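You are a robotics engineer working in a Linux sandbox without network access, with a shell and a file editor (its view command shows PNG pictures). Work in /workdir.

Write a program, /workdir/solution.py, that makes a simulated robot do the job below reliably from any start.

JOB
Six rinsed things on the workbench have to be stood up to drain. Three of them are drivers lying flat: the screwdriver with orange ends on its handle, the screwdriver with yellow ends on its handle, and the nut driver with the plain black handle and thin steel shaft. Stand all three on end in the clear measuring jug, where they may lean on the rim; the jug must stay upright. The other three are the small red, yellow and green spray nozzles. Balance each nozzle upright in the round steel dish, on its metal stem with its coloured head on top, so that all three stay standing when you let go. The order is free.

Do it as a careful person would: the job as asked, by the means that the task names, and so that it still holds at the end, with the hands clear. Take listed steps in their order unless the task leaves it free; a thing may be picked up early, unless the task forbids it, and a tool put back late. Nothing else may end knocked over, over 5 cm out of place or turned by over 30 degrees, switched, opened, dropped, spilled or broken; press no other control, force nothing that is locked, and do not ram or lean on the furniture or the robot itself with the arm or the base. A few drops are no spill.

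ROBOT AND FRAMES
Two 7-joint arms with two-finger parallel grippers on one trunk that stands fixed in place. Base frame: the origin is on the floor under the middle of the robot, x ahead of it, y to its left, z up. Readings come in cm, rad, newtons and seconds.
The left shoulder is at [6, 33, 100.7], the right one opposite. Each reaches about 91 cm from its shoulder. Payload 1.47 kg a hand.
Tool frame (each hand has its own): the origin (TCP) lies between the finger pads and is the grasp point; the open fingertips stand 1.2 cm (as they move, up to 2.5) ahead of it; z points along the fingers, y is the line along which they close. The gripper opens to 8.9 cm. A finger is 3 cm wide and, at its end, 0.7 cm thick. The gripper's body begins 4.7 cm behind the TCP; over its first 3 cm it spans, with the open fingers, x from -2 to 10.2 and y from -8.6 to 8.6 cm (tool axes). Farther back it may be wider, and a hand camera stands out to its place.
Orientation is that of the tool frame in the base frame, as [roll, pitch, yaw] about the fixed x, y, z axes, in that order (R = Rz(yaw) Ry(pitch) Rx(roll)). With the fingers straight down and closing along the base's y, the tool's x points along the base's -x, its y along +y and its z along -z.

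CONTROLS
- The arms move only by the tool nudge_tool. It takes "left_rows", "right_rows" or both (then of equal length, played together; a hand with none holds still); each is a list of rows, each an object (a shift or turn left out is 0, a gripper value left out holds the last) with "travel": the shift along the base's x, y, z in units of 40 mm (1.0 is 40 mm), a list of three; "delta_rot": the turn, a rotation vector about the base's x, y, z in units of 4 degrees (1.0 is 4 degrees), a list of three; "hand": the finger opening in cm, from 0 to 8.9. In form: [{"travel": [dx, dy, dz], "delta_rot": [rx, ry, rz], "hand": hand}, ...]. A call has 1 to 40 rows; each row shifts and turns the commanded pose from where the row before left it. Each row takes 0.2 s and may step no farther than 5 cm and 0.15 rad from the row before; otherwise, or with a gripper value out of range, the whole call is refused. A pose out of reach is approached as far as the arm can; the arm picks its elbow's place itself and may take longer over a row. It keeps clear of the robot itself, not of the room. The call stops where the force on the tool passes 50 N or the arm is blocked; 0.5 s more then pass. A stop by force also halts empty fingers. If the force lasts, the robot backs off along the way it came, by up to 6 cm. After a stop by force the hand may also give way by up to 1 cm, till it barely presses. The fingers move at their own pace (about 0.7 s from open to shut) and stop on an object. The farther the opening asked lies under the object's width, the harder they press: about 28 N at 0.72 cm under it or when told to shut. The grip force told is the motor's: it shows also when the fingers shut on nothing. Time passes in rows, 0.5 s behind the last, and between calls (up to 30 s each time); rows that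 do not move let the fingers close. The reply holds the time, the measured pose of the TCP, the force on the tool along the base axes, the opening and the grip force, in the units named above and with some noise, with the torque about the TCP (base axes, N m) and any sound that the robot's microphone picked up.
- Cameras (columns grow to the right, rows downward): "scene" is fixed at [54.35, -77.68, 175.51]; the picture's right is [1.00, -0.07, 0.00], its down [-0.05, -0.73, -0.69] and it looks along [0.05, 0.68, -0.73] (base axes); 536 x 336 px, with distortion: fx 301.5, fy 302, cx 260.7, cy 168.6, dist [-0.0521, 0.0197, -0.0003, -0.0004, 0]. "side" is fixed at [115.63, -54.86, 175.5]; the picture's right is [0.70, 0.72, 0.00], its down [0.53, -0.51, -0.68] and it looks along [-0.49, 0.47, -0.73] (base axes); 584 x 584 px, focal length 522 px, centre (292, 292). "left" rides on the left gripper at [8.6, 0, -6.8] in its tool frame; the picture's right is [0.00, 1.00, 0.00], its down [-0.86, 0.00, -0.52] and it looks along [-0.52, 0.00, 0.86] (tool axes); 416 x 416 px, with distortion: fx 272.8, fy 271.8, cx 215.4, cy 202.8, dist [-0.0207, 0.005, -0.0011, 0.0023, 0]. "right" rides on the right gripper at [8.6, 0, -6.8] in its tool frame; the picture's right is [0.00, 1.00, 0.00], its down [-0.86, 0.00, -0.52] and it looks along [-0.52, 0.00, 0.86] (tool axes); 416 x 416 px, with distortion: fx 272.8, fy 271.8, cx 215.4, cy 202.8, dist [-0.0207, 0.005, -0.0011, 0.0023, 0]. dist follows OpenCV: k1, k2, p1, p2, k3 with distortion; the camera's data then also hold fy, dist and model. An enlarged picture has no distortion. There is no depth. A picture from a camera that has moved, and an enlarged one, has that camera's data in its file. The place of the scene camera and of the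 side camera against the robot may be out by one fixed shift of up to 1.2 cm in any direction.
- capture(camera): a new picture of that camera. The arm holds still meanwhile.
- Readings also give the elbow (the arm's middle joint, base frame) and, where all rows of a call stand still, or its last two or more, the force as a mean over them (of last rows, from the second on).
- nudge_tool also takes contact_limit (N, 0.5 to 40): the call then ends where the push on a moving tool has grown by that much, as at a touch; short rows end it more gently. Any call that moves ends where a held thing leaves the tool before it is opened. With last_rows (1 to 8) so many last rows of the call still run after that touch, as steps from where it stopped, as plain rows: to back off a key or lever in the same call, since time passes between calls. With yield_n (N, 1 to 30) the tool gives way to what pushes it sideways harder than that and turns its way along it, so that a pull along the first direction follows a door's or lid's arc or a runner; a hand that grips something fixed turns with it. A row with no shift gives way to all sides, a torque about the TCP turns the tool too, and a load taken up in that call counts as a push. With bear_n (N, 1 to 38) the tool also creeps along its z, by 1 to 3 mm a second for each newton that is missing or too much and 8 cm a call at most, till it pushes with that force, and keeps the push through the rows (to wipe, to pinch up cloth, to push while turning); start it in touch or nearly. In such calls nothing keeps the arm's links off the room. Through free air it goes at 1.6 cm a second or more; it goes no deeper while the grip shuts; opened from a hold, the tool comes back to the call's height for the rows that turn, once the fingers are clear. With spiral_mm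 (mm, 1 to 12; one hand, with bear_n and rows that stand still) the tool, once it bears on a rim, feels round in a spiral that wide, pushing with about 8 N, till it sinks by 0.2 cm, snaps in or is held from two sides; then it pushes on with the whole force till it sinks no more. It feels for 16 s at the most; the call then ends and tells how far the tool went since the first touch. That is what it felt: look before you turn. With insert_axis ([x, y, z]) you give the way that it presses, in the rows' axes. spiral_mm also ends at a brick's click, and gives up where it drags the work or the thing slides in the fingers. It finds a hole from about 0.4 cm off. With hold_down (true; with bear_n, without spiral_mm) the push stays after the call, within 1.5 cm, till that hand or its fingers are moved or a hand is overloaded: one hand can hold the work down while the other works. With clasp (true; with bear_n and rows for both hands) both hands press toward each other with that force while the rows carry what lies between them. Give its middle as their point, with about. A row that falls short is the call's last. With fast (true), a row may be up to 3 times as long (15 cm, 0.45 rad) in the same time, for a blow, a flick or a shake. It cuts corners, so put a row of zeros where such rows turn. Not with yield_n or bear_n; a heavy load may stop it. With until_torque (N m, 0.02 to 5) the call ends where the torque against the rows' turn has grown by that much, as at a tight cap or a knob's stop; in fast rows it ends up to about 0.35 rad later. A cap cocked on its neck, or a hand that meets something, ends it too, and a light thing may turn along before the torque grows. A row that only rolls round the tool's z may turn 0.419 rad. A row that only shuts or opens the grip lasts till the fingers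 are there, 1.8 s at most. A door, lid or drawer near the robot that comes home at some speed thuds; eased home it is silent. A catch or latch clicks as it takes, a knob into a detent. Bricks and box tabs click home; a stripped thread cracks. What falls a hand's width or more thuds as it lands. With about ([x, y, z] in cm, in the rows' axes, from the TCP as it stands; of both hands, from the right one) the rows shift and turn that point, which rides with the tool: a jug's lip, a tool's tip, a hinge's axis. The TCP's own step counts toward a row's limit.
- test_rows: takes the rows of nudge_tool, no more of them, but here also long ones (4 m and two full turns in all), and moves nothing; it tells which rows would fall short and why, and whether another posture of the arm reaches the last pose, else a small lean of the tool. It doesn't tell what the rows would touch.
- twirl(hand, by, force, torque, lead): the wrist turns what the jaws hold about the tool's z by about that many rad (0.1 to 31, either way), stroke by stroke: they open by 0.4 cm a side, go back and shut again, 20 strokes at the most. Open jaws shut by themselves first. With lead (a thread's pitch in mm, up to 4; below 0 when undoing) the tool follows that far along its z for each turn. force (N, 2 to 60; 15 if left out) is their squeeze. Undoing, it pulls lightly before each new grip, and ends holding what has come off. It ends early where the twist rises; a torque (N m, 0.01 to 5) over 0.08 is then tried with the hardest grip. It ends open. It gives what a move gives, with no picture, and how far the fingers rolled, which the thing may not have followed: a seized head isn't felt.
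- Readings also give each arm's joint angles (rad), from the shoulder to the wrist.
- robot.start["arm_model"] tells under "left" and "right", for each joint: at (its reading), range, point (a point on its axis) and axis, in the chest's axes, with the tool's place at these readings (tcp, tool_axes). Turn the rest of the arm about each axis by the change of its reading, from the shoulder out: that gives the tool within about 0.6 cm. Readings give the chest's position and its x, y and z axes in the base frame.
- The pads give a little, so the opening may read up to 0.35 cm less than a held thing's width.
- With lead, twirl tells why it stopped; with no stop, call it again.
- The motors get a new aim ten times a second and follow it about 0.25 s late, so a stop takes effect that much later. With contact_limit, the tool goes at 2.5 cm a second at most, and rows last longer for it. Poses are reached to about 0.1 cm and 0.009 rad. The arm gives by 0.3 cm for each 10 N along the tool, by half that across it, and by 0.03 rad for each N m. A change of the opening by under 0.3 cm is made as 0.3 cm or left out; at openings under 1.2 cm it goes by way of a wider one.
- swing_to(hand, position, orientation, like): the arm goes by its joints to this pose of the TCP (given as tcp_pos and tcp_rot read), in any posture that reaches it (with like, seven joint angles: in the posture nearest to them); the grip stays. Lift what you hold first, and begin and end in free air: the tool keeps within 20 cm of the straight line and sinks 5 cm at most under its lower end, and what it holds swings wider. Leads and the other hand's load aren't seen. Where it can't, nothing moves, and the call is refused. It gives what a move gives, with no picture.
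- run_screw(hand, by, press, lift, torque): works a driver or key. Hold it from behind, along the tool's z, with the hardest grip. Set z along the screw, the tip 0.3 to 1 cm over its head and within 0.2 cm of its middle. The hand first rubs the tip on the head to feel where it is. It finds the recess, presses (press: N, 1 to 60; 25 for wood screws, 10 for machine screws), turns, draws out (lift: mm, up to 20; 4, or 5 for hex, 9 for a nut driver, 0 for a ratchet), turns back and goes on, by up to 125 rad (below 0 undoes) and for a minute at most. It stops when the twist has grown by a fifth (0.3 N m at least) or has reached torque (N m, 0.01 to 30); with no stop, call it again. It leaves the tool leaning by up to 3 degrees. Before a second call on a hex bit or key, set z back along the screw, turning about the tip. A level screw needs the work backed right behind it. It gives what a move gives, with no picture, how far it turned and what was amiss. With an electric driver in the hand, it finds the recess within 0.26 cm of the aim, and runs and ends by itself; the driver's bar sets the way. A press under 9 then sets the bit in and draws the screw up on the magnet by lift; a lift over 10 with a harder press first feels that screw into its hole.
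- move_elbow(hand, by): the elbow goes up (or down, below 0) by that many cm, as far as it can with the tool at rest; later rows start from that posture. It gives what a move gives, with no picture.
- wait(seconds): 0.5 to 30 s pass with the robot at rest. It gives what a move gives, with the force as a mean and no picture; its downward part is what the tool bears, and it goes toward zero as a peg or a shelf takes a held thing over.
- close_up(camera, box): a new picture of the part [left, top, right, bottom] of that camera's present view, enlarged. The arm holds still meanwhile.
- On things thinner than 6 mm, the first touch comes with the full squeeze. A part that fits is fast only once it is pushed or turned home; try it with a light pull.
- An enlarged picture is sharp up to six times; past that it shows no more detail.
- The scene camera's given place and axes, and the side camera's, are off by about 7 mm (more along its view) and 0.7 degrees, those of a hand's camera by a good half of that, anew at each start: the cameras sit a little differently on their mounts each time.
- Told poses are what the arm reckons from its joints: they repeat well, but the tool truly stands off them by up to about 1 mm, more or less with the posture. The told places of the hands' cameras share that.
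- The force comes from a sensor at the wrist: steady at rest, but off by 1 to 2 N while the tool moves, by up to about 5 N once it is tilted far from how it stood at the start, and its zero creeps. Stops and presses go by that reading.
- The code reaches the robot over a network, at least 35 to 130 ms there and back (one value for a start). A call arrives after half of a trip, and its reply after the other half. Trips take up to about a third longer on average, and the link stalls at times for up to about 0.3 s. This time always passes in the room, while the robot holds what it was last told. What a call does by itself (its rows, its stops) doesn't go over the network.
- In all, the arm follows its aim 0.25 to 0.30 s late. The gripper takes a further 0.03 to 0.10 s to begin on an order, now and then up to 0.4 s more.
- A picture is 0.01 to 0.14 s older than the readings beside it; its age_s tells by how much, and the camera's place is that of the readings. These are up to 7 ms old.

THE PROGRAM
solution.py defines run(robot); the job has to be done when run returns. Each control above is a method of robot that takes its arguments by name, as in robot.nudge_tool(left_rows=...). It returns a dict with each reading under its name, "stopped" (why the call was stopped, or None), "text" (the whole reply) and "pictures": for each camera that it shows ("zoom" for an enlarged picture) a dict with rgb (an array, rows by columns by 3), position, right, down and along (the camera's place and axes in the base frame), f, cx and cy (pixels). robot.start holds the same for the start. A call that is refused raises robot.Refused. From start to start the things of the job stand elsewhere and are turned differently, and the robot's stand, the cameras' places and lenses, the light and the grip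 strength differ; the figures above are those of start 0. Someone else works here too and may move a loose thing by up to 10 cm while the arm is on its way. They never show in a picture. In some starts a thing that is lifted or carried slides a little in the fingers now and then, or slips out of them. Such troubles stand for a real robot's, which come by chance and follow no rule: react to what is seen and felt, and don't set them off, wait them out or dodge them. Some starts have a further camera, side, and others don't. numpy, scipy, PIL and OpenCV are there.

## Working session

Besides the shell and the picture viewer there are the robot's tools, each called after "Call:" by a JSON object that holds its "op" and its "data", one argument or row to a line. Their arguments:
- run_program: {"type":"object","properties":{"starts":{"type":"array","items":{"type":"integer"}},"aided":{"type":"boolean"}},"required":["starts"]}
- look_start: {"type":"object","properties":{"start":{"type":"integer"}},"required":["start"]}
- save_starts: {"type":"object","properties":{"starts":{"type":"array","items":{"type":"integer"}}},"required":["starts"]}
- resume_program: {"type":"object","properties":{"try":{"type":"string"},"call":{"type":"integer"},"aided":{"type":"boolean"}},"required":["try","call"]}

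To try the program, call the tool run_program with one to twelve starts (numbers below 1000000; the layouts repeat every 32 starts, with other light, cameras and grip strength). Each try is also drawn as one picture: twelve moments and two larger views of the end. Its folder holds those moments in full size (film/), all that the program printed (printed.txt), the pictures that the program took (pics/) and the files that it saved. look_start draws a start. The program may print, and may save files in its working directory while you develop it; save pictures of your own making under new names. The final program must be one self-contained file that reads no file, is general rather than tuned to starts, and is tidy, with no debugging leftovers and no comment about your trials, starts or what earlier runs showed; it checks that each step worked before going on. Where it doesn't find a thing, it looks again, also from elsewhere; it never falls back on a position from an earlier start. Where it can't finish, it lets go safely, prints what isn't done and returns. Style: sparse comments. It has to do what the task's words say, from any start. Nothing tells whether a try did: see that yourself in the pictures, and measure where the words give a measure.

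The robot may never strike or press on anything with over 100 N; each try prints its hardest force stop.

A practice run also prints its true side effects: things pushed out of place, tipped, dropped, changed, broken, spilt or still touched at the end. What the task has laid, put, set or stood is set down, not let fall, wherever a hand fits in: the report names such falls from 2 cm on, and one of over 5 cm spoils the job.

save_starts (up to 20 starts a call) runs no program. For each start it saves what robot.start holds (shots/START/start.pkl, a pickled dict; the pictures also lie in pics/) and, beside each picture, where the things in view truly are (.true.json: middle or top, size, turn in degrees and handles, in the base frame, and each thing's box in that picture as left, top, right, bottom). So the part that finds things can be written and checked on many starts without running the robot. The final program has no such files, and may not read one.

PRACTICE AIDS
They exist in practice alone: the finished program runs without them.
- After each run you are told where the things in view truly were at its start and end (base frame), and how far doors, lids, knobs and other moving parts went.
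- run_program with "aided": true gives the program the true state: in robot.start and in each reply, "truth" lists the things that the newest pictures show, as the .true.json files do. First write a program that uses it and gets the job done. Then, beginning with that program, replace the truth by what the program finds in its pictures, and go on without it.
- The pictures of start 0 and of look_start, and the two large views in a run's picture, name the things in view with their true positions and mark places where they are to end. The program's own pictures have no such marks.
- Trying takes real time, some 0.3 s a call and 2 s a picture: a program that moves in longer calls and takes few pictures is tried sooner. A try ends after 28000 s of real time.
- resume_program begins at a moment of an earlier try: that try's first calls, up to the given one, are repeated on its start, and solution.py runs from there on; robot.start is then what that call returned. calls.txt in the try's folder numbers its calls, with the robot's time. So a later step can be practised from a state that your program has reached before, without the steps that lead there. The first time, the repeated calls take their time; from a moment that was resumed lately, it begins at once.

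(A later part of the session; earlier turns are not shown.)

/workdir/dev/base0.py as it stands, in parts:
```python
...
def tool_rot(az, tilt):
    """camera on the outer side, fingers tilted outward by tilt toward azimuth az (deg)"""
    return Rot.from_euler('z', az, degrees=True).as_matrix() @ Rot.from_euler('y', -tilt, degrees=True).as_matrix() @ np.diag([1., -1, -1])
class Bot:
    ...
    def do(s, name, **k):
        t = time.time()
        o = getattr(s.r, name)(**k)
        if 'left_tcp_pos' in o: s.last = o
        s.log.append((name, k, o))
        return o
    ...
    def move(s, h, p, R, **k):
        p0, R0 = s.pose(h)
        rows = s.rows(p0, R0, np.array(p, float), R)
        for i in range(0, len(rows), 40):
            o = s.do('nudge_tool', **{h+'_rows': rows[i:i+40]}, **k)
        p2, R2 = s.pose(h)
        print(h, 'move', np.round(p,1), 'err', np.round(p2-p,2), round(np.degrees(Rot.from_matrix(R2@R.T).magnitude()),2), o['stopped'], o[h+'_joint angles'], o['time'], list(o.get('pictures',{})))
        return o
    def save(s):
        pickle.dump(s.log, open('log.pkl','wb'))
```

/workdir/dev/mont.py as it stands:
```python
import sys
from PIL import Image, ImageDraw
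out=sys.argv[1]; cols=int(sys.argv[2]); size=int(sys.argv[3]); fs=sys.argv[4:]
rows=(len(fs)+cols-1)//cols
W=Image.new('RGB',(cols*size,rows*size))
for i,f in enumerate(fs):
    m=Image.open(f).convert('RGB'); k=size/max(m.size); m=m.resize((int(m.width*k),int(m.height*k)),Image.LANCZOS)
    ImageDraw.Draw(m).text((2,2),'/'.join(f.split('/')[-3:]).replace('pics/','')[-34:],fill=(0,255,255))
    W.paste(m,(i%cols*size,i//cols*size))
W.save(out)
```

View /workdir/m.png

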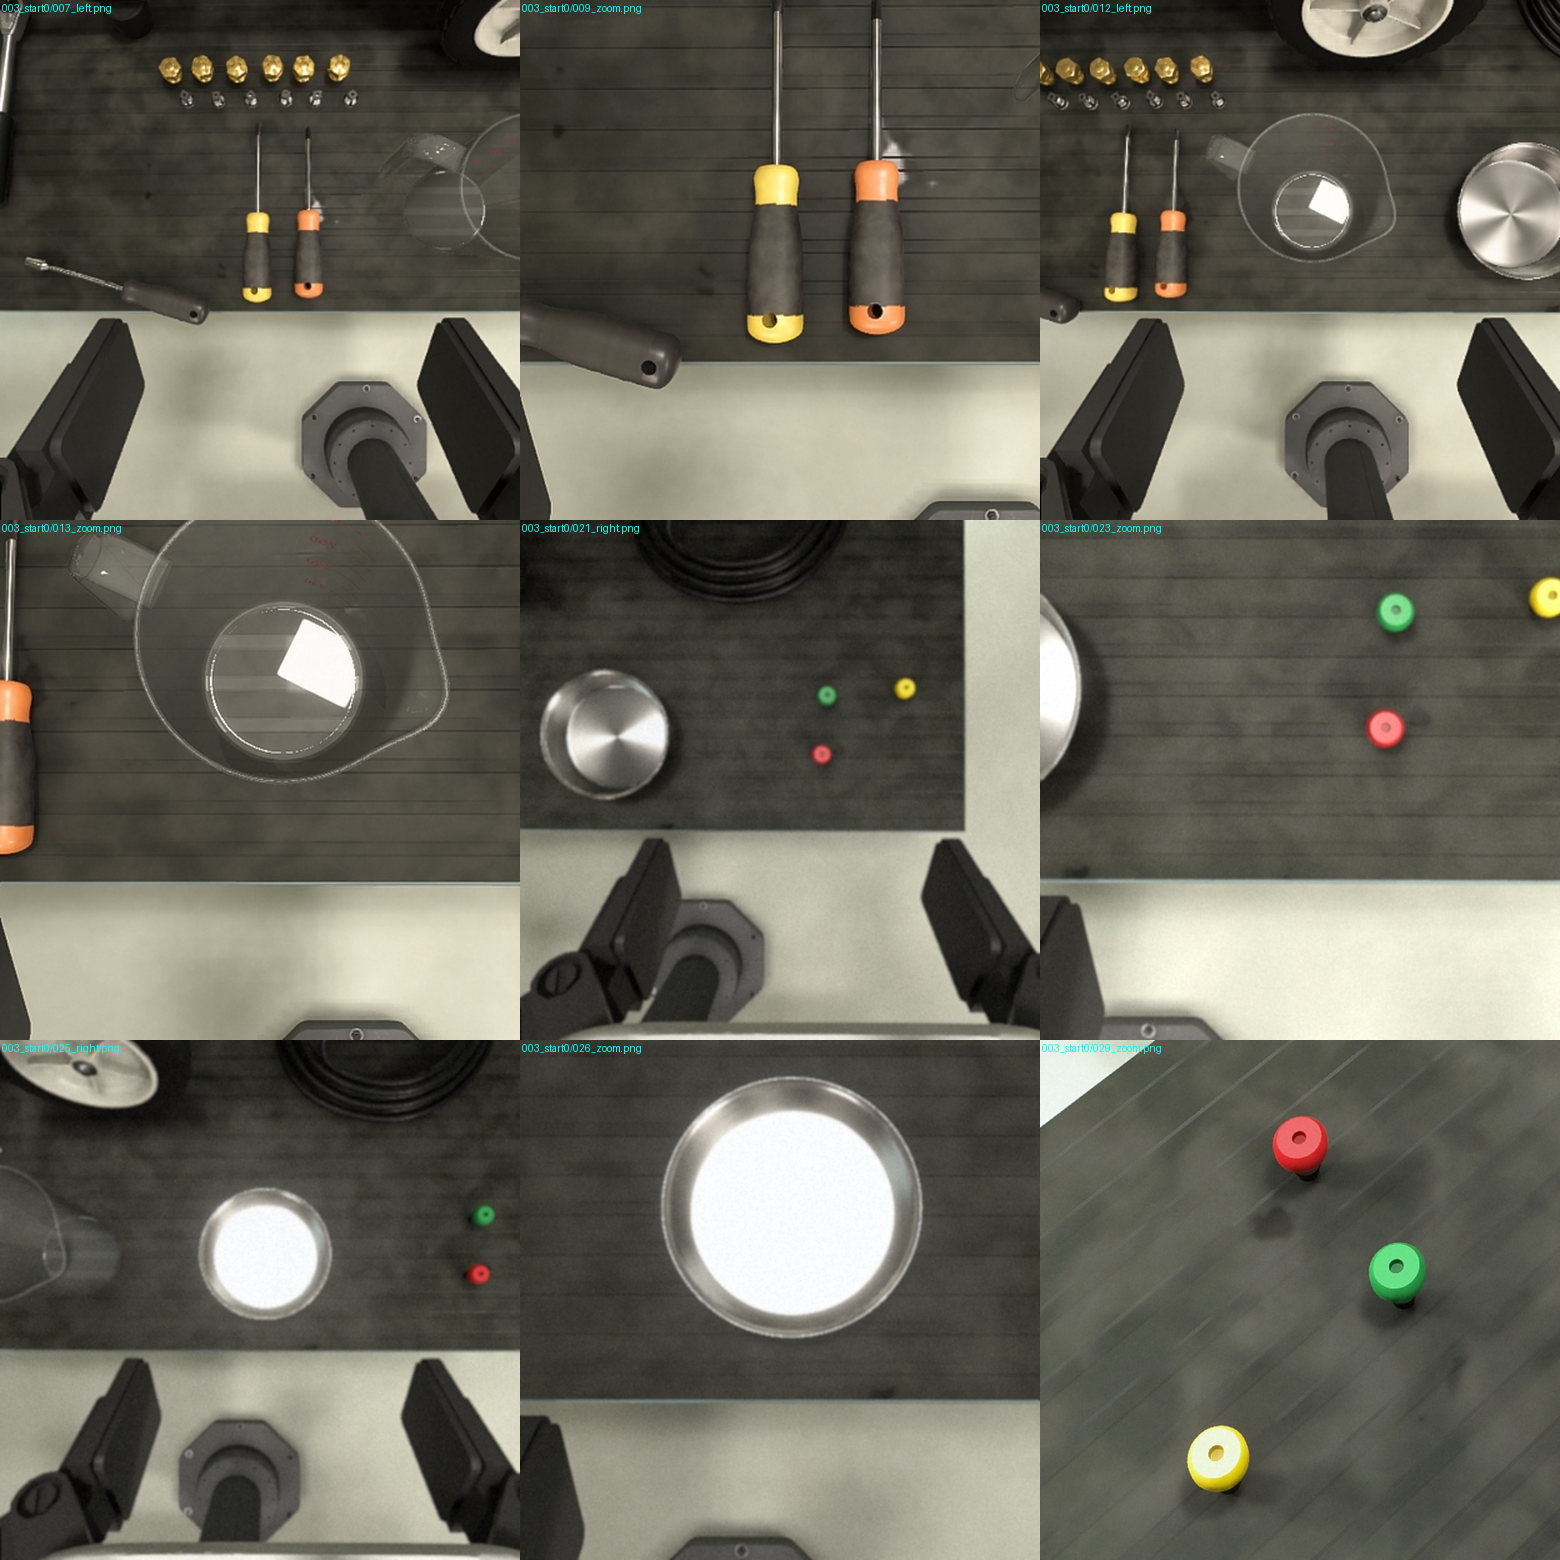

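```bash
cd /workdir && cat >> dev/base0.py <<'E'
    def swing(s, h, p, R, like=None):
        o = s.do('swing_to', hand=h, position=list(map(float,p)), orientation=list(Rot.from_matrix(R).as_euler('xyz')), **({'like':list(like)} if like is not None else {}))
        print(h,'swing',np.round(p,1),o['stopped'],o[h+'_joint angles'],o['time'])
        return o
    def grip(s, h, w):
        return s.do('nudge_tool', **{h+'_rows':[dict(hand=w)]})
    def zoom(s, h, P, k):
        c = s.do('capture', camera=h)['pictures'][h] if not hasattr(s,'cam_'+h) else None
        d = np.array(P,float)-c['position']
        u = c['cx']+c['f']*d@c['right']/(d@c['along']); v = c['cy']+c['f']*d@c['down']/(d@c['along'])
        H,W = c['rgb'].shape[:2]
        r = W/2/k
        u = np.clip(u,r,W-r); v=np.clip(v,r,H-r)
        return s.do('close_up', camera=h, box=[u-r,v-r,u+r,v+r])
def cam_at(C, P):
    """tool pose that puts the camera at C looking at P"""
    C=np.array(C,float); d=np.array(P,float)-C
    az=np.degrees(np.arctan2(d[1],d[0])); el=np.degrees(np.arctan2(np.hypot(d[0],d[1]),-d[2]))
    R=tool_rot(az,el+31.1)
    return C-R@[8.6,0,-6.8],R
E
cat dev/base0.py > solution.py; cat >> solution.py <<'E'
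def run(robot):
    b = Bot(robot)
    for h, y in (('left', 33), ('right', -33)):
        b.swing(h, [48, y, 120], tool_rot(0,31), like=[0,-0.3,0,1.0,0,1.0,0])
    h='right'
    # low side views
    b.move(h, *cam_at([48,-36,94],[72.4,-36.3,87.5]))
    b.zoom(h,[72.4,-36.3,87.5],6)
    b.move(h, *cam_at([46,-20,96],[74.6,-11,88]))
    b.zoom(h,[74.6,-11,88],2.5)
    b.move(h,[48,-33,120],tool_rot(0,31))
    h='left'
    b.move(h, *cam_at([46,22,99],[75,12.4,93]))
    b.zoom(h,[75,12.4,93],2)
    b.move(h, *cam_at([46,36,96],[66,46,87.5]))
    b.zoom(h,[65,48,87.5],2)
    # left gripper seen from the right hand
    b.move(h,[52,14,112],tool_rot(0,0))
    b.move('right', *cam_at([52,-22,124],[52,14,120]))
    b.zoom('right',[54,14,121],2)
    b.grip(h,4.5)
    b.move(h,[52,14,112],tool_rot(-90,0))
    b.zoom('right',[52,14,121],2)
    b.save()
E
```

```text
(no output)
```

Call:
{"op": "run_program", "data": {
  "starts": [0],
  "aided": true
}}

```text
start 0: the program ran to its end; ended at 38 s after 23 calls; force stops 0; side effects: none; picture: runs/004_start0/film.png
truly, at the start (base frame, cm): cross screwdriver middle [75.0, 29.0, 87.5], turned 0.0 degrees; measuring jug middle [75.7, 13.7, 93.2], turned 65.0 degrees; flat screwdriver middle [75.0, 35.0, 87.5], turned 0.0 degrees; nut driver middle [65.9, 51.9, 87.5], turned 75.0 degrees; spray nozzle middle [72.4, -36.3, 87.5], turned -29.0 degrees; steel parts dish middle [74.6, -11.0, 88.1], turned 113.0 degrees; spray nozzle middle [80.3, -46.2, 87.5], turned 46.0 degrees; spray nozzle middle [79.4, -36.9, 87.5], turned 22.0 degrees
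truly, at the end (base frame, cm): cross screwdriver middle [75.0, 29.0, 87.5], turned 0.0 degrees; measuring jug middle [75.7, 13.7, 93.2], turned 65.0 degrees; flat screwdriver middle [75.0, 35.0, 87.5], turned 0.0 degrees; nut driver middle [65.9, 51.9, 87.5], turned 75.0 degrees; spray nozzle middle [72.4, -36.3, 87.5], turned -29.0 degrees; steel parts dish middle [74.6, -11.0, 88.1], turned 113.0 degrees; spray nozzle middle [80.3, -46.2, 87.5], turned 46.0 degrees; spray nozzle middle [79.4, -36.9, 87.5], turned 22.0 degrees
left swing [ 48  33 120] None [-1.042, -0.78, 0.604, 2.056, 0.686, 1.279, -0.52] 3.0
right swing [ 48 -33 120] None [1.042, -0.778, -0.609, 2.053, -0.677, 1.278, 0.513] 7.3
right move [ 56.9 -36.1  87.6] err [-0.07  0.06 -0.06] 0.59 None [-1.005, 1.553, 0.829, 2.328, -0.834, -1.646, -1.04] 11.6 []
right move [ 54.5 -17.3  89.6] err [0.01 0.11 0.02] 0.33 None [-0.815, 1.772, 0.998, 2.412, -0.885, -1.477, -1.325] 13.8 []
right move [ 48 -33 120] err [-0.01 -0.12 -0.05] 0.33 None [-1.199, 0.642, 2.098, 1.497, 2.189, -1.529, -2.443] 17.8 []
left move [54.9 19.1 93.2] err [-0.01 -0.02  0.01] 0.16 None [1.323, 1.653, -1.033, 2.419, 0.827, -1.609, 1.286] 22.3 []
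left move [53.4 39.7 88.8] err [-0.08  0.04 -0.05] 0.36 None [1.271, 1.559, -0.843, 2.562, 1.075, -1.082, 1.019] 24.7 []
left move [ 52  14 112] err [-0.05  0.01  0.02] 0.15 None [2.484, -0.197, -1.95, 1.496, -0.187, 1.571, 0.529] 28.5 []
right move [ 52.  -12.2 119. ] err [-0.91 -4.18  0.36] 24.0 None [-0.644, 2.049, 2.714, 2.033, 1.737, -1.04, -3.054] 32.8 []
left move [ 52  14 112] err [-0.05  0.06 -0.03] 0.27 None [2.334, -0.368, -1.653, 1.491, -0.367, 1.611, -0.916] 37.7 []
```

```bash
cd /workdir; P=runs/004_start0/pics; python3 dev/mont.py m.png 3 560 $P/*zoom.png; ls $P/*zoom.png
```

```text
runs/004_start0/pics/006_zoom.png
runs/004_start0/pics/010_zoom.png
runs/004_start0/pics/015_zoom.png
runs/004_start0/pics/018_zoom.png
runs/004_start0/pics/023_zoom.png
runs/004_start0/pics/028_zoom.png
```

View /workdir/m.png

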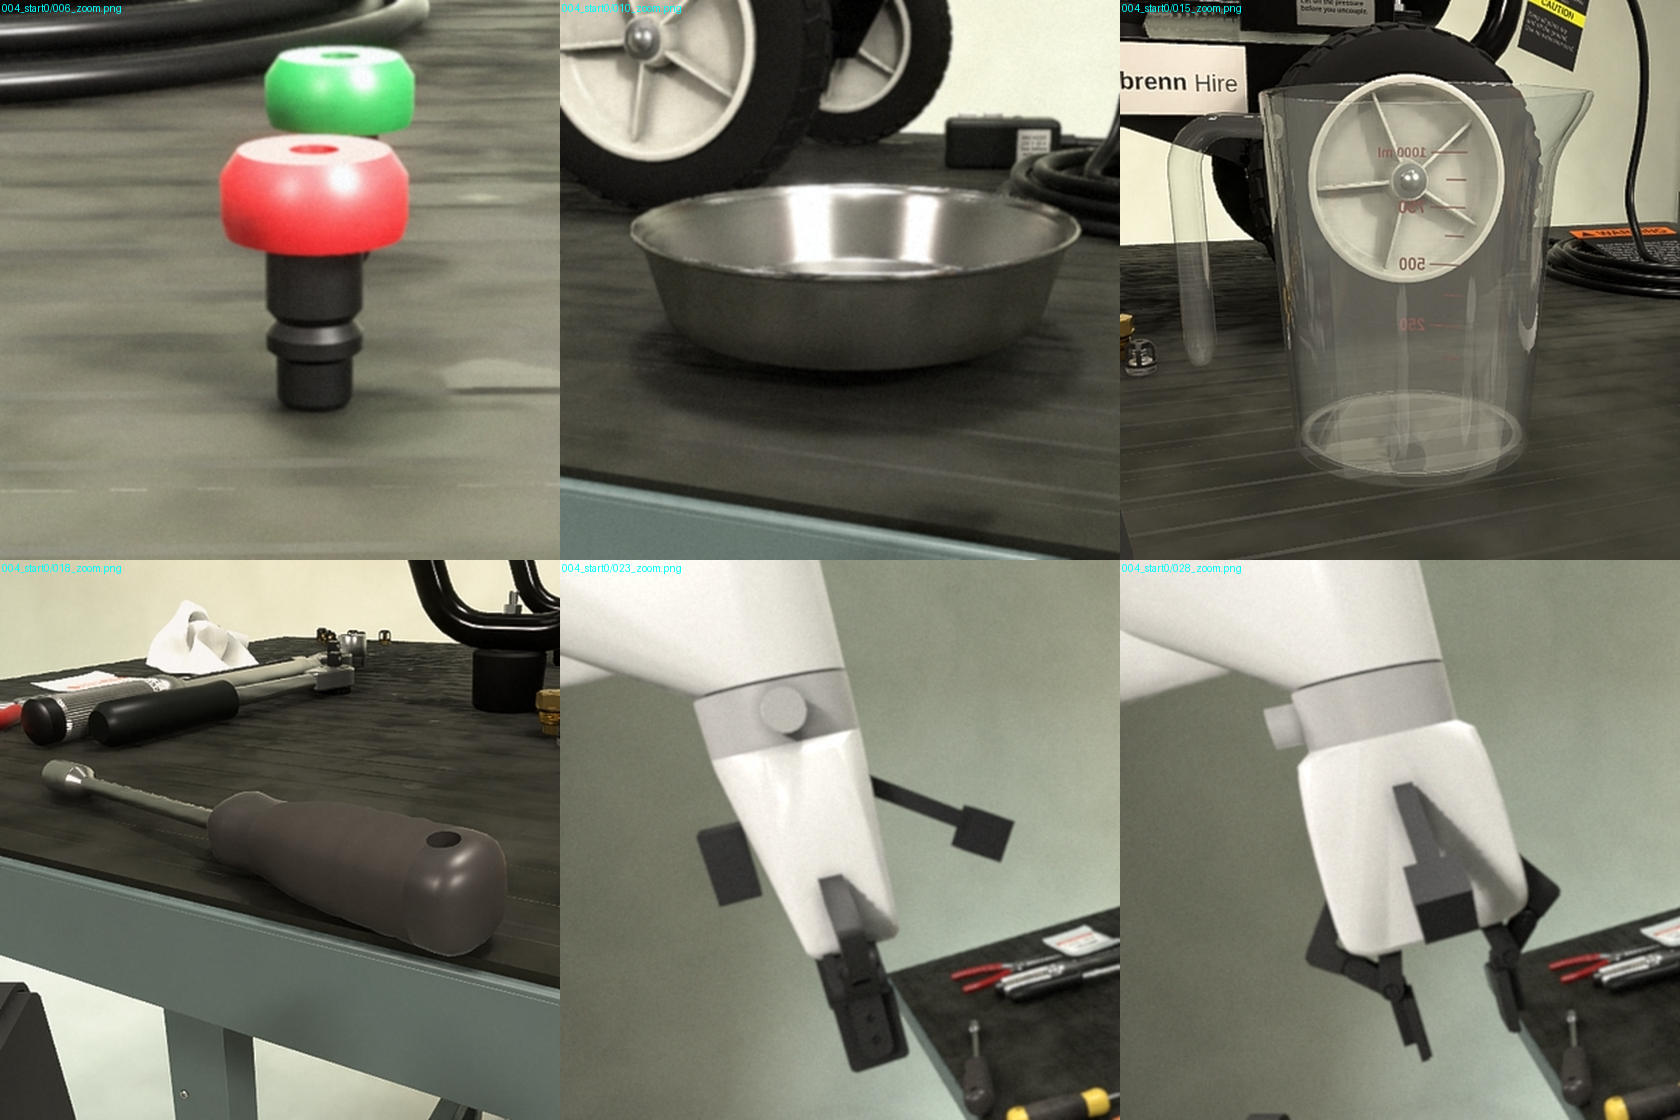

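```bash
cd /workdir; cat > dev/ortho.py <<'E'
import pickle, numpy as np, cv2
from scipy.spatial.transform import Rotation as Rot
log=pickle.load(open('runs/004_start0/log.pkl','rb'))
Z=[];last=None
for n,k,o in log:
    if 'left_tcp_pos' in o: last=o
    if n=='close_up': Z.append((o['pictures']['zoom'],last))
print([list(o.keys()) for n,k,o in log if n=='close_up'][0])
def plane(c,O,a,b,ar,br,s):
    A,B=np.meshgrid(np.arange(ar[0],ar[1],1/s),np.arange(br[0],br[1],1/s))
    d=O+A[...,None]*a+B[...,None]*b-c['position']
    z=d@c['along']
    im=cv2.remap(c['rgb'],(c['cx']+c['f']*(d@c['right'])/z-.5).astype('f4'),(c['cy']+c['f']*(d@c['down'])/z-.5).astype('f4'),cv2.INTER_CUBIC)
    im=np.ascontiguousarray(im)
    st=1 if s<60 else .5
    for t in np.arange(np.ceil(ar[0]),ar[1],st):
        x=int((t-ar[0])*s); cv2.line(im,(x,0),(x,im.shape[0]),(0,120,255) if t%5 else (255,0,255),1); 
        if t%2==0 or s>60: cv2.putText(im,'%g'%t,(x+1,10),0,.35,(255,0,0))
    for t in np.arange(np.ceil(br[0]),br[1],st):
        y=int((t-br[0])*s); cv2.line(im,(0,y),(im.shape[1],y),(0,120,255) if t%5 else (255,0,255),1); 
        if t%2==0 or s>60: cv2.putText(im,'%g'%t,(1,y-1),0,.35,(255,0,0))
    return im
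c,o=Z[4]; R=Rot.from_euler('xyz',o['left_tcp_rot']).as_matrix(); p=np.array(o['left_tcp_pos'])
a=plane(c,p,R[:,0],R[:,2],(-12,13),(-25,4),24)
c,o=Z[5]; R=Rot.from_euler('xyz',o['left_tcp_rot']).as_matrix(); p=np.array(o['left_tcp_pos'])
b=plane(c,p,R[:,1],R[:,2],(-10,10),(-25,4),24)
c,o=Z[0]
n=plane(c,np.array([72.4,-36.3,86]),np.array([0,-1,0]),np.array([0,0,-1]),(-2,2),(-4.5,1.3),120)
c,o=Z[2]
j=plane(c,np.array([75.1,12.4,86]),c['right'],np.array([0,0,-1]),(-13,10),(-17,3),35)
c,o=Z[1]
d=plane(c,np.array([74.6,-11,86]),c['right'],np.array([0,0,-1]),(-9,9),(-8,3),42)
W=np.zeros((1400,1600,3),'u1')
def put(im,x,y): W[y:y+im.shape[0],x:x+im.shape[1]]=im[:1400-y,:1600-x]
put(a,0,0);put(b,610,0);put(n,1100,0);put(j,0,700);put(d,820,700)
cv2.imwrite('m.png',W[...,::-1])
E
python3 dev/ortho.py
```

```text
['stopped', 'text', '5.97 times; it has an f, cx and cy of its own', 'truth', 'pictures']
```

View /workdir/m.png

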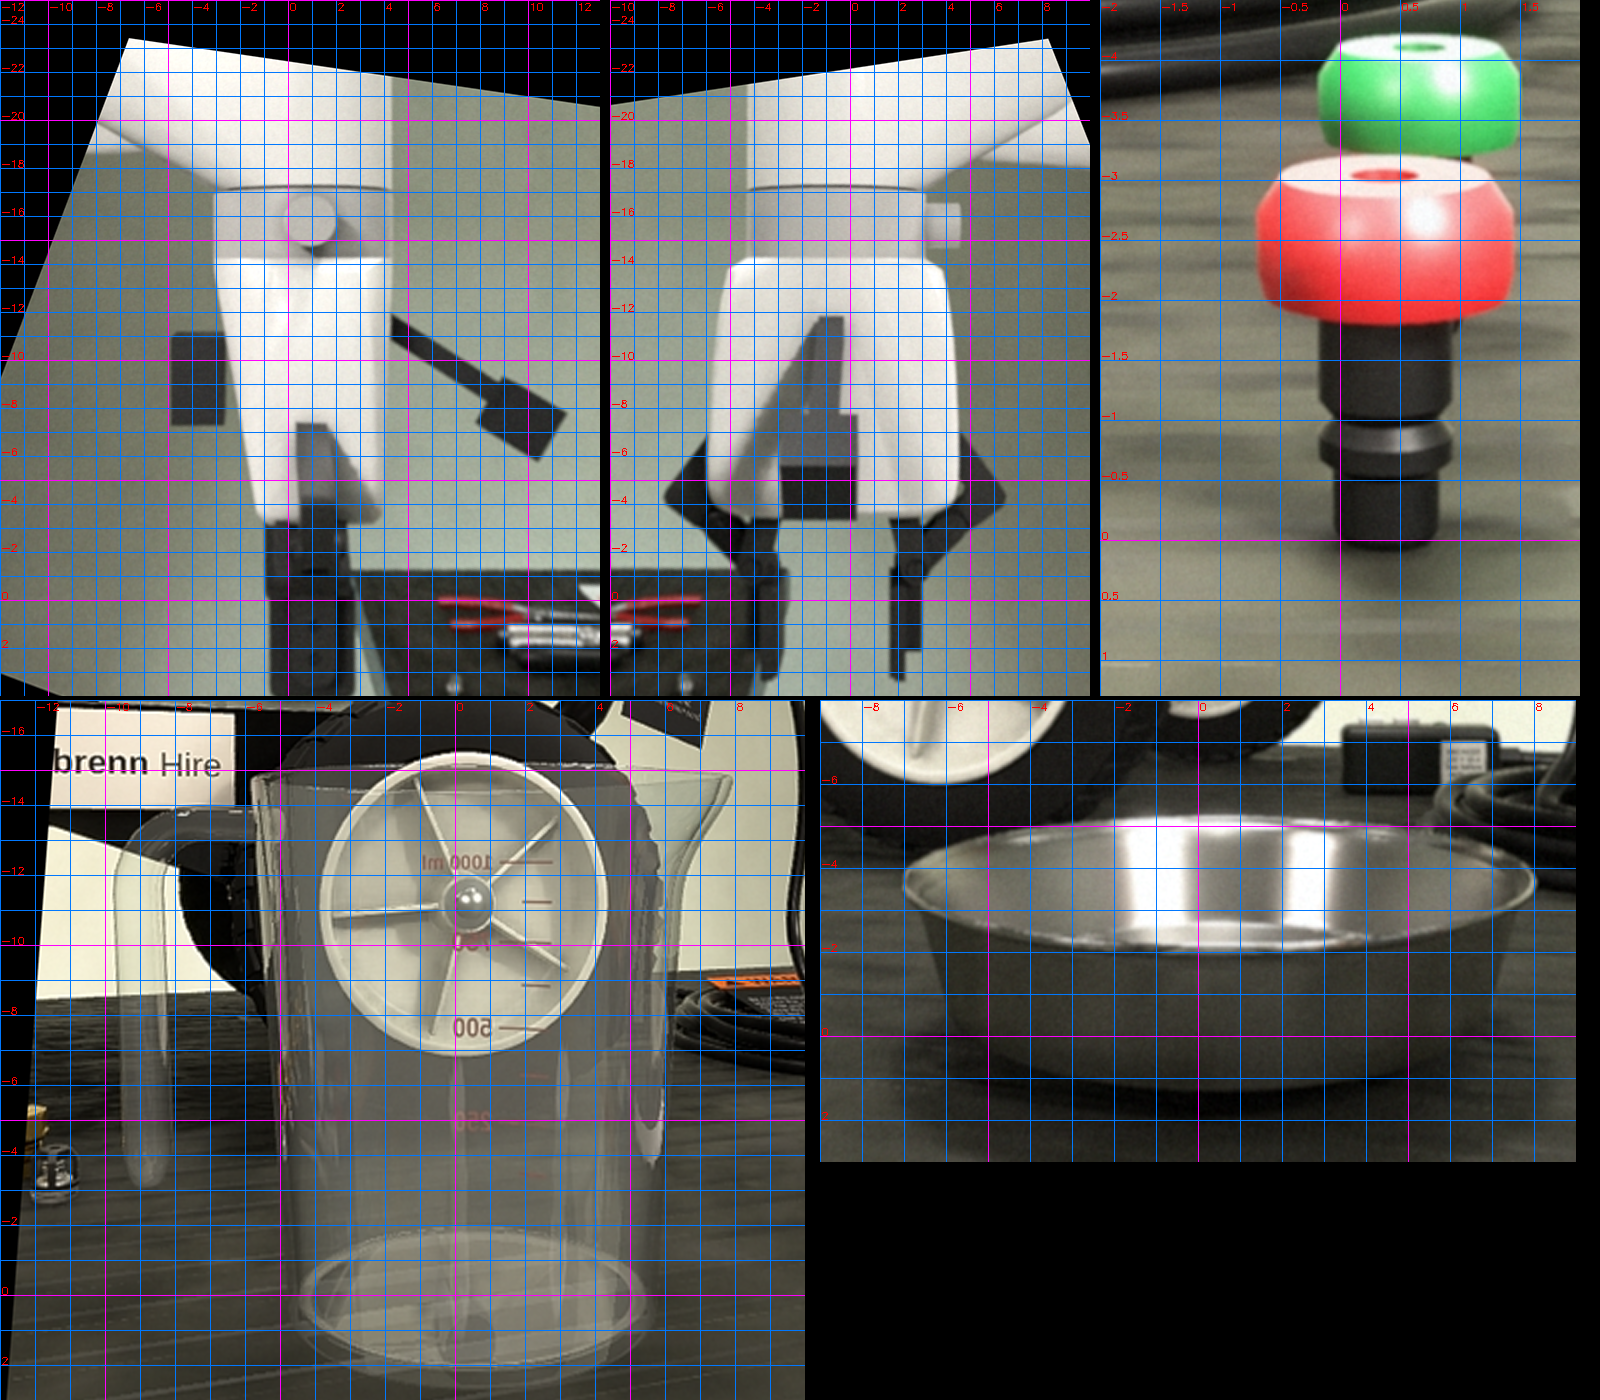

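```bash
cd /workdir; cat > dev/kin.py <<'E'
import cv2
import numpy as np
from scipy.spatial.transform import Rotation

UP = np.array([0.0, 0.0, 1.0])


def unit(v):
    return v / np.linalg.norm(v, axis=-1, keepdims=True)


def turn(axis, degrees):
    return cv2.Rodrigues(np.asarray(axis, float) * np.radians(degrees))[0]


def rotvec(R):
    return Rotation.from_matrix(R).as_rotvec()


def heading(degrees):
    return np.array([np.cos(np.radians(degrees)), np.sin(np.radians(degrees)), 0.0])


def bearing(v):
    return np.degrees(np.arctan2(v[1], v[0]))


def tilted(azimuth, tilt):
    """Fingers down, tilted toward azimuth, with the camera on that side."""
    return turn(UP, azimuth) @ turn([0, -1, 0], tilt) @ np.diag([1.0, -1.0, -1.0])


class Kin:
    def __init__(self, start, name):
        model = start['arm_model'][name]
        chest, axes = np.array(start['chest position']), np.array(start['chest axes'])
        self.at = np.array(model['at'])
        self.low, self.high = np.array(model['range']).T
        self.points = chest + np.array(model['point']) @ axes
        self.axes = unit(np.array(model['axis']) @ axes)
        self.tcp = chest + np.array(model['tcp']) @ axes
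        self.tool = Rotation.from_matrix((np.array(model['tool_axes']) @ axes).T).as_matrix()
        self.shoulder = self.points[0]

    def forward(self, q):
        R, t = np.eye(3), np.zeros(3)
        points, axes = np.empty((7, 3)), np.empty((7, 3))
        for i in range(7):
            points[i], axes[i] = R @ self.points[i] + t, R @ self.axes[i]
            step = cv2.Rodrigues(axes[i] * (q[i] - self.at[i]))[0]
            R, t = step @ R, step @ (t - points[i]) + points[i]
        return R @ self.tcp + t, R @ self.tool, points, axes

    def solve(self, p, R, seed=None):
        """Elbow-up joint angles for a tool pose, or None when it is out of comfortable reach."""
        wrist = p - 24.7 * R[:, 2] - self.shoulder
        if np.linalg.norm(wrist) > 72:
            return None
        rest = np.array([np.radians(bearing(wrist)) * np.sign(self.axes[0, 2]), 0.2, 0, 1.5, 0, 0.8, 0])
        weight = 0.01 * np.array([1.5, 0.1, 1.5, 0.1, 1.0, 0.1, 0.1])
        low, high = self.low + 0.3, self.high - 0.3
        high[3] = min(high[3], 2.55)
        if seed is None:
            seed = rest.copy()
            seed[6] = np.clip(rotvec(self.forward(rest)[1].T @ R)[2], -2.6, 2.6)
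        q = np.array(seed, float)
        for _ in range(60):
            at, now, points, axes = self.forward(q)
            miss = np.r_[(p - at) / 20, rotvec(R @ now.T)]
            over = np.clip(q, low, high) - q
            J = np.vstack([np.cross(axes, at - points).T / 20, axes.T])
            step = np.linalg.solve(J.T @ J + np.diag(weight ** 2 + (over != 0) * 0.1 + 2e-4),
                                   J.T @ miss + weight ** 2 * (rest - q) + 0.1 * over)
            q += step * min(1.0, 0.4 / (np.abs(step).max() + 1e-9))
            if np.abs(step).max() < 2e-3:
                break
        inside = np.all(np.abs(np.clip(q, low, high) - q) < 0.05)
        return q if inside and np.linalg.norm(miss) < 0.01 else None
E
cat > dev/t_kin.py <<'E'
import sys; sys.path.insert(0,'dev')
from kin import *
import pickle,time
st=pickle.load(open('shots/0/start.pkl','rb'))
K=Kin(st,'left')
log=pickle.load(open('runs/004_start0/log.pkl','rb'))
for n,k,o in log[:16]:
    if 'left_tcp_pos' in o: print(np.round(K.forward(o['left_joint angles'])[0]-o['left_tcp_pos'],2),end=' ')
print()
np.set_printoptions(precision=2,suppress=True,linewidth=150)
for tilt in (-15,0,15,25,35,45):
    for x in range(90,50,-1):
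        t=time.time();q=K.solve(np.array([x,33,89.3]),tilted(0,tilt))
        if q is not None: print('out',tilt,x-6,q,time.time()-t);break
for tilt in (0,15,30):
  for yaw in (180,170,150,120,90):
    for x in range(90,40,-1):
        q=K.solve(np.array([x,33,89.3]),tilted(yaw,-tilt))
        if q is not None: print('rev',yaw,tilt,x-6,q);break
for x in (52,58,64,70): print(x,K.solve(np.array([x,33,89.3]),tilted(180,-30)),K.solve(np.array([x,33,89.3]),tilted(180,-0)))
for jug in ([60,5,104],[78,5,104]):
  for az in range(-100,61,20):
    print(jug,az,K.solve(np.array(jug),tilted(az,50)),K.solve(np.array(jug),tilted(az,75)))
E
python3 dev/t_kin.py
```

```text
[-0.02 -0.02 -0.02] [-0.03 -0.04 -0.06] [-0.   -0.05 -0.11] [ 0.01 -0.07 -0.02] [-0.01 -0.04 -0.1 ] [-0.02 -0.05 -0.01] [-0.03 -0.04 -0.06] [-0.01  0.03 -0.  ] 
out -15 64 [-0.    1.09 -0.    0.55 -0.    1.76 -0.  ] 0.008668661117553711
out 0 70 [-0.    0.99  0.    0.76  0.    1.39 -0.  ] 0.00588679313659668
out 15 77 [-0.    1.07  0.    0.7   0.    1.11 -0.  ] 0.0067064762115478516
out 25 81 [-0.    1.11  0.    0.7   0.    0.9  -0.  ] 0.006758213043212891
out 35 84 [-0.    1.12  0.    0.77  0.    0.64 -0.  ] 0.006862640380859375
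out 45 84 [-0.    1.01  0.    1.08  0.    0.26 -0.  ] 0.005625724792480469
rev 180 0 69 [-0.46  1.22  1.31  0.85 -1.14  1.61 -2.78]
rev 170 0 65 [-0.69  1.31  1.59  1.19 -1.34  1.69 -2.79]
rev 150 0 47 [-1.16  1.66  1.97  2.03 -1.47  1.97 -2.78]
rev 90 0 70 [ 0.    0.99 -0.    0.76  0.    1.39  1.57]
rev 180 15 76 [-0.43  1.26  1.25  0.81 -1.22  1.31 -2.79]
rev 170 15 71 [-0.72  1.29  1.49  1.23 -1.37  1.34 -2.8 ]
rev 150 15 45 [ 1.72 -1.77 -1.19  2.32 -1.55  1.74 -2.8 ]
rev 90 15 69 [-0.12  0.93  0.06  0.88  0.22  1.36  1.44]
rev 180 30 82 [-0.37  1.27  1.06  0.78 -1.18  0.95 -2.78]
rev 170 30 77 [-0.69  1.27  1.32  1.21 -1.37  0.95 -2.79]
rev 90 30 70 [-0.19  1.32  0.11  0.24  0.41  1.67  1.43]
52 [ 1.11 -0.32 -1.23  2.58 -1.01  0.25 -2.38] [-1.38  0.43  1.47  2.17 -0.52  0.99 -2.76]
58 [-1.19  0.12  1.13  2.44 -0.49  0.14 -2.76] [-1.01  0.52  1.15  1.93 -0.55  1.06 -2.76]
64 [-0.61  0.26  0.58  2.21 -0.5   0.21 -2.76] [-0.77  0.68  1.    1.65 -0.61  1.16 -2.76]
70 [-0.47  0.43  0.48  1.97 -0.53  0.3  -2.76] [-0.61  0.9   1.    1.29 -0.75  1.33 -2.76]
[60, 5, 104] -100 [ 0.11  0.39  0.09  1.54  0.87  1.32 -1.82] [-0.01  0.48  0.13  1.62  1.26  1.48 -2.08]
[60, 5, 104] -80 [ 0.18  0.19  0.08  1.84  0.99  0.96 -1.68] [ 0.07  0.23  0.09  1.96  1.52  1.14 -2.14]
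[60, 5, 104] -60 [ 0.3   0.06  0.08  2.03  1.07  0.57 -1.46] [ 0.23  0.07  0.07  2.15  1.89  0.77 -2.25]
[60, 5, 104] -40 [ 0.44  0.02  0.08  2.15  0.91  0.17 -1.02] [ 0.4   0.02  0.05  2.16  2.5   0.41 -2.61]
[60, 5, 104] -20 [ 0.49  0.02 -0.07  2.19 -0.71  0.08  0.75] [ 0.6   0.21  0.01  2.38  0.37 -0.78 -0.2 ]
[60, 5, 104] 0 [ 0.62  0.04 -0.08  2.07 -1.07  0.46  1.39] [ 0.68  0.05 -0.07  2.17 -2.02  0.67  2.3 ]
[60, 5, 104] 20 [ 0.75  0.15 -0.08  1.9  -1.02  0.86  1.63] [ 0.85  0.18 -0.08  2.02 -1.61  1.05  2.16]
[60, 5, 104] 40 [ 0.83  0.33 -0.09  1.63 -0.91  1.23  1.79] [ 0.95  0.41 -0.11  1.72 -1.32  1.39  2.1 ]
[60, 5, 104] 60 [ 0.86  0.58 -0.12  1.23 -0.78  1.59  1.9 ] [ 0.99  0.71 -0.18  1.26 -1.09  1.72  2.03]
[78, 5, 104] -100 None None
[78, 5, 104] -80 [ 0.08  1.    0.24  0.62  0.64  1.25 -1.34] [-0.06  0.9   0.33  1.    1.15  1.11 -1.78]
[78, 5, 104] -60 [ 0.11  0.67  0.21  1.21  0.71  0.75 -1.21] [ 0.02  0.64  0.28  1.4   1.51  0.7  -1.96]
[78, 5, 104] -40 [ 0.2   0.57  0.19  1.43  0.53  0.37 -0.8 ] [ 0.19  0.78 -0.1   1.35 -1.15 -0.64  0.98]
[78, 5, 104] -20 [ 0.39  0.54 -0.02  1.52 -0.04  0.21  0.06] [ 0.4   0.63 -0.01  1.71  0.07 -0.51 -0.04]
[78, 5, 104] 0 [ 0.55  0.57 -0.2   1.41 -0.58  0.41  0.88] [ 1.19  0.96 -0.99  1.62  0.65 -0.24  0.21]
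[78, 5, 104] 20 [ 0.63  0.69 -0.21  1.16 -0.71  0.8   1.24] [ 0.73  0.66 -0.28  1.37 -1.47  0.75  1.94]
[78, 5, 104] 40 None [ 0.8   0.96 -0.34  0.91 -1.1   1.17  1.75]
[78, 5, 104] 60 None None
```

```bash
cd /workdir; python3 - <<'E'
s=open('dev/kin.py').read()
i=s.index('    def solve(')
s=s[:i]+'''    def solve(self, p, R, near=None):
        """Elbow-up joint angles for a tool pose, or None when it is out of comfortable reach."""
        wrist = p - 24.7 * R[:, 2] - self.shoulder
        if np.linalg.norm(wrist) > 72:
            return None
        rest = np.array([np.radians(bearing(wrist)) * np.sign(self.axes[0, 2]), 0.2, 0, 1.5, 0, 0.8, 0])
        weight = 0.01 * np.array([1.5, 0.1, 1.5, 0.1, 1.0, 0.1, 0.1])
        if near is not None:
            return self.descend(p, R, near, near, weight)
        roll = rotvec(self.forward(rest)[1].T @ R)[2]
        rolls = [roll] if abs(roll) < 2.2 else [-2.6, 2.6]
        found = [self.descend(p, R, np.r_[rest[:6], r], rest, weight) for r in rolls]
        return min((q for q in found if q is not None), default=None,
                   key=lambda q: np.linalg.norm(weight * (q - rest)))

    def descend(self, p, R, q, rest, weight):
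        low, high = self.low + 0.2, self.high - 0.2
        low[3], high[3] = 0.65, 2.6
        for _ in range(60):
            at, now, points, axes = self.forward(q)
            miss = np.r_[(p - at) / 20, rotvec(R @ now.T)]
            over = np.clip(q, low, high) - q
            J = np.vstack([np.cross(axes, at - points).T / 20, axes.T])
            step = np.linalg.solve(J.T @ J + np.diag(weight ** 2 + (over != 0) * 0.1 + 2e-4),
                                   J.T @ miss + weight ** 2 * (rest - q) + 0.1 * over)
            q = q + step * min(1.0, 0.4 / (np.abs(step).max() + 1e-9))
            if np.abs(step).max() < 2e-3:
                break
        inside = np.all(np.abs(np.clip(q, low, high) - q) < 0.05)
        return q if inside and np.linalg.norm(miss) < 0.01 else None
'''
open('dev/kin.py','w').write(s)
E
cat > dev/exp1.py <<'E'

import pickle
np.set_printoptions(precision=2, suppress=True, linewidth=160)
LOG = []
class Arm(Kin):
    def __init__(s, robot, name, state):
        super().__init__(robot.start, name); s.r, s.name, s.st = robot, name, state
    def call(s, f, **k):
        o = getattr(s.r, f)(**k); LOG.append((f, k, o))
        if 'left_tcp_pos' in o: s.st.update(o)
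        return o
    def get(s, k): return np.array(s.st[s.name + '_' + k], float)
    def pose(s): return s.get('tcp_pos'), Rotation.from_euler('xyz', s.get('tcp_rot')).as_matrix()
    def info(s, what, o):
        print(s.name, what, 't', o['time'], 'p', s.get('tcp_pos'), 'F', s.get('contact_force'), 'T', s.get('torque'), 'w', s.get('grip_width'), 'q', s.get('joint angles'), o['stopped'] or '')
    def line(s, p, R=None, step=2.0, **k):
        p0, R0 = s.pose(); R = R0 if R is None else R
        rv = rotvec(R @ R0.T); n = int(min(40, max(1, np.ceil(np.linalg.norm(p - p0) / step), np.ceil(np.linalg.norm(rv) / .1))))
        o = s.call('nudge_tool', **{s.name + '_rows': [dict(travel=list((p - p0) / n / 4), delta_rot=list(np.degrees(rv) / n / 4))] * n}, **k)
        s.info('line %s' % p, o); return o
    def swing(s, p, R):
        q = s.solve(p, R)
        o = s.call('swing_to', hand=s.name, position=list(p), orientation=list(Rotation.from_matrix(R).as_euler('xyz')), like=list(q))
        s.info('swing %s like %s' % (p, q), o); return o
    def grip(s, w):
        o = s.call('nudge_tool', **{s.name + '_rows': [dict(hand=w)]}); s.info('grip %s' % w, o)
    def wait(s, t=0.6):
        o = s.call('wait', seconds=t); s.info('wait', o)
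    def truth(s, cam=None):
        o = s.call('capture', camera=cam or s.name)
        for t in o['truth'] if isinstance(o['truth'], list) else o['truth']['things']:
            if 'driver' in t['name'] or 'jug' in t['name'] or 'nozzle' in t['name']: print('    ', {k: v for k, v in t.items() if k not in ('box', 'size')})
def cam_at(C, P):
    C = np.array(C, float); d = np.array(P, float) - C
    R = tilted(bearing(d), np.degrees(np.arctan2(np.hypot(d[0], d[1]), -d[2])) + 31.1)
    return C - R @ [8.6, 0, -6.8], R
def align(a, b):
    n = np.cross(a, b); return turn(unit(n), np.degrees(np.arctan2(np.linalg.norm(n), a @ b))) if np.linalg.norm(n) > 1e-6 else np.eye(3)
def run(robot):
    st = dict(robot.start); L, Rr = Arm(robot, 'left', st), Arm(robot, 'right', st)
    tr = robot.start['truth']; tr = tr if isinstance(tr, list) else tr['things']
    T = {t['name']: t for t in tr}
    jug = np.array(T['measuring jug']['centre']) - 1.45 * heading(T['measuring jug']['yaw']); jug[2] = 86
    L.swing(np.array([50., 33, 120]), tilted(0, 31)); Rr.swing(np.array([50., -33, 120]), tilted(0, 31))
    Rr.swing(*cam_at(jug + [-12, -33, 35], jug + [0, 0, 17]))
    Rr.truth()
    for name, end, theta, lam, az in PLAN:
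        t = T[name]; c = np.array(t['centre']); c[2] = 87.55; Ln = t['size'][0]
        e = heading(t['yaw']) * end; s = 2.6 if end > 0 else 2.2
        G = c - e * (Ln / 2 - s)
        R = tilted(bearing(-e), -theta)
        drop = 2.5 * np.cos(np.radians(theta)) + 1.5 * np.sin(np.radians(theta))
        p = G - R[:, 2] * (86.3 + drop - G[2]) / np.cos(np.radians(theta))
        L.grip(4.6 if end > 0 else 3.0)
        L.swing(p + UP * 24, R); L.line(p + UP * 6, R); L.truth(); L.line(p, R, contact_limit=10); L.grip(0)
        p, R = L.pose(); E = R.T @ (c + e * Ln / 2 - p); d = R.T @ e
        L.line(p + UP * 5, step=1); L.wait(); L.line(p + UP * 24); L.wait(); L.truth('side')
        u = heading(lam); F = jug + UP * .5 - 0.8 * u + 0.7 * np.cross(UP, u)
        beta = np.degrees(np.arctan2(0.8 + 5.75 - (1.75 if end > 0 else .35) - .3, 14))
        R0 = tilted(az, 90); R0 = align(R0 @ d, -UP) @ R0
        R1 = turn(np.cross(UP, u), beta) @ R0; p1 = F - R1 @ E
        L.swing(p1 + UP * 17.5, R1); L.wait(); Rr.truth()
        L.line(p1 + UP * 1.2, R1, contact_limit=8); L.wait()
        L.line(p1 - UP * 1, R1, step=.06, contact_limit=2); L.wait(); Rr.truth()
        L.grip(L.get('grip_width') + 1.3); L.wait(1); Rr.truth()
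        p, R = L.pose(); L.line(p - R[:, 2] * 6, step=1); L.line(p - R[:, 2] * 6 + UP * 10); Rr.truth()
        L.swing(jug + [-8, 0, 33], tilted(0, 31)); L.truth()
    pickle.dump(LOG, open('log.pkl', 'wb'))
E
cat dev/kin.py dev/exp1.py > solution.py; echo "PLAN=[('cross screwdriver',1,25,-80,-50),('flat screwdriver',1,25,30,-30),('nut driver',1,20,140,-75)]" >> solution.py
```

```text
(no output)
```

Call:
{"op": "run_program", "data": {
  "starts": [5],
  "aided": true
}}

```text
start 5: the program crashed; ended at 30 s after 16 calls; force stops 0; side effects: screwdriver is still touched; picture: runs/005_start5/film.png
truly, at the start (base frame, cm): cross screwdriver middle [70.0, 24.0, 87.5], turned 0.0 degrees; measuring jug middle [70.3, 10.7, 93.2], turned 148.0 degrees; flat screwdriver middle [70.0, 30.0, 87.5], turned 0.0 degrees; nut driver middle [66.2, 44.7, 87.5], turned -88.0 degrees; spray nozzle middle [75.9, -40.8, 87.5], turned 168.0 degrees; steel parts dish middle [69.8, -15.3, 88.1], turned -100.0 degrees; spray nozzle middle [81.4, -45.4, 87.5], turned 123.0 degrees; spray nozzle middle [63.5, -32.3, 87.5], turned 7.0 degrees
truly, at the end (base frame, cm): cross screwdriver middle [70.0, 24.0, 111.5], turned 0.0 degrees; measuring jug middle [70.3, 10.7, 93.2], turned 148.0 degrees; flat screwdriver middle [70.0, 30.0, 87.5], turned 0.0 degrees; nut driver middle [66.2, 44.7, 87.5], turned -88.0 degrees; spray nozzle middle [75.9, -40.8, 87.5], turned 168.0 degrees; steel parts dish middle [69.8, -15.3, 88.1], turned -100.0 degrees; spray nozzle middle [81.4, -45.4, 87.5], turned 123.0 degrees; spray nozzle middle [63.5, -32.3, 87.5], turned 7.0 degrees; coupler sleeve middle [91.8, 31.8, 120.9], slid to -0.0 (shut 0.0, open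 0.5); off button middle [91.6, -1.2, 119.4], slid to -0.0 (shut 0.0, open 0.4); on button middle [91.6, -1.2, 121.4], slid to -0.0 (shut 0.0, open 0.4); new valve middle [83.6, 23.0, 86.9], turned 34.0 degrees; new valve middle [83.7, 26.6, 86.9], turned 3.0 degrees; new valve middle [83.6, 18.8, 86.9], turned 65.0 degrees; new valve middle [83.6, 30.8, 86.9], turned -28.0 degrees; brass valve cap middle [86.6, 24.6, 87.3], turned -22.0 degrees
truly, parts that move: coupler sleeve slides from 0 (shut) to 5 (open) mm: -0 at the start, -0 to -0 on the way, -0 at the end; off button slides from 0 (shut) to 4 (open) mm: -0 at the start, -0 to -0 on the way, -0 at the end; on button slides from 0 (shut) to 4 (open) mm: -0 at the start, -0 to -0 on the way, -0 at the end; wheel turns from 0 (shut) to 360 (open) degrees: -0 at the start, -0 to -0 on the way, -0 at the end; warning tag turns from 0 (shut) to 80 (open) degrees: -0 at the start, -0 to -0 on the way, -0 at the end
[61.62 24.01 89.25] F [ 0.  -0.4 -0.2] T [ 0.03 -0.02  0.03] w 3.36 q [ 0.5   0.19 -0.33  2.22 -0.05  0.31 -2.91] 
left line [61.62 24.01 94.25] t 24.6 p [61.66 23.99 94.2 ] F [ 0.5 -0.2 -1.5] T [0.01 0.09 0.03] w 3.36 q [ 0.5   0.1  -0.33  2.17 -0.1   0.46 -2.89] 
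left wait t 25.8 p [61.68 24.   94.24] F [ 0.5 -0.1 -1.5] T [0.   0.08 0.01] w 3.36 q [ 0.5   0.1  -0.33  2.17 -0.1   0.46 -2.89] 
left line [ 61.62  24.01 113.25] t 28.4 p [ 61.54  23.98 113.2 ] F [ 1.  -0.3 -1.1] T [0.02 0.16 0.03] w 3.36 q [ 0.49 -0.04 -0.3   1.77 -0.11  0.99 -2.91] 
left wait t 29.6 p [ 61.54  23.99 113.22] F [ 0.9 -0.2 -1.2] T [0.01 0.14 0.02] w 3.36 q [ 0.49 -0.04 -0.3   1.77 -0.11  0.99 -2.91] 
     {'name': 'cross screwdriver', 'centre': [70.0, 24.0, 111.5], 'yaw': 0.0, 'tilt': 0, 'foot_top_z': [109.9, 113.1], 'handles': [[64.3, 23.9, 111.4]]}
     {'name': 'measuring jug', 'centre': [70.3, 10.7, 93.2], 'yaw': 148.0, 'tilt': 0, 'foot_top_z': [86.0, 100.5], 'handles': [[63.4, 14.9, 94.0]]}
     {'name': 'flat screwdriver', 'centre': [70.0, 30.0, 87.5], 'yaw': 0.0, 'tilt': 0, 'foot_top_z': [86.0, 89.1], 'handles': [[64.0, 30.0, 87.5]]}
     {'name': 'nut driver', 'centre': [66.2, 44.7, 87.5], 'yaw': -88.0, 'tilt': 0, 'foot_top_z': [86.0, 89.0], 'handles': [[66.0, 51.5, 87.5]]}
     {'name': 'spray nozzle', 'centre': [75.9, -40.8, 87.5], 'yaw': 168.0, 'tilt': 0, 'foot_top_z': [86.0, 89.1]}
     {'name': 'spray nozzle', 'centre': [81.4, -45.4, 87.5], 'yaw': 123.0, 'tilt': 0, 'foot_top_z': [86.0, 89.1]}
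     {'name': 'spray nozzle', 'centre': [63.5, -32.3, 87.5], 'yaw': 7.0, 'tilt': 0, 'foot_top_z': [86.0, 89.1]}
Traceback (most recent call last):
  File "solution.py", line 145, in run
    L.swing(p1 + UP * 17.5, R1); L.wait(); Rr.truth()
    ~~~~~~~^^^^^^^^^^^^^^^^^^^^
  File "solution.py", line 106, in swing
    o = s.call('swing_to', hand=s.name, position=list(p), orientation=list(Rotation.from_matrix(R).as_euler('xyz')), like=list(q))
  File "solution.py", line 92, in call
    o = getattr(s.r, f)(**k); LOG.append((f, k, o))
Refused: it found no way there; nothing moved
```

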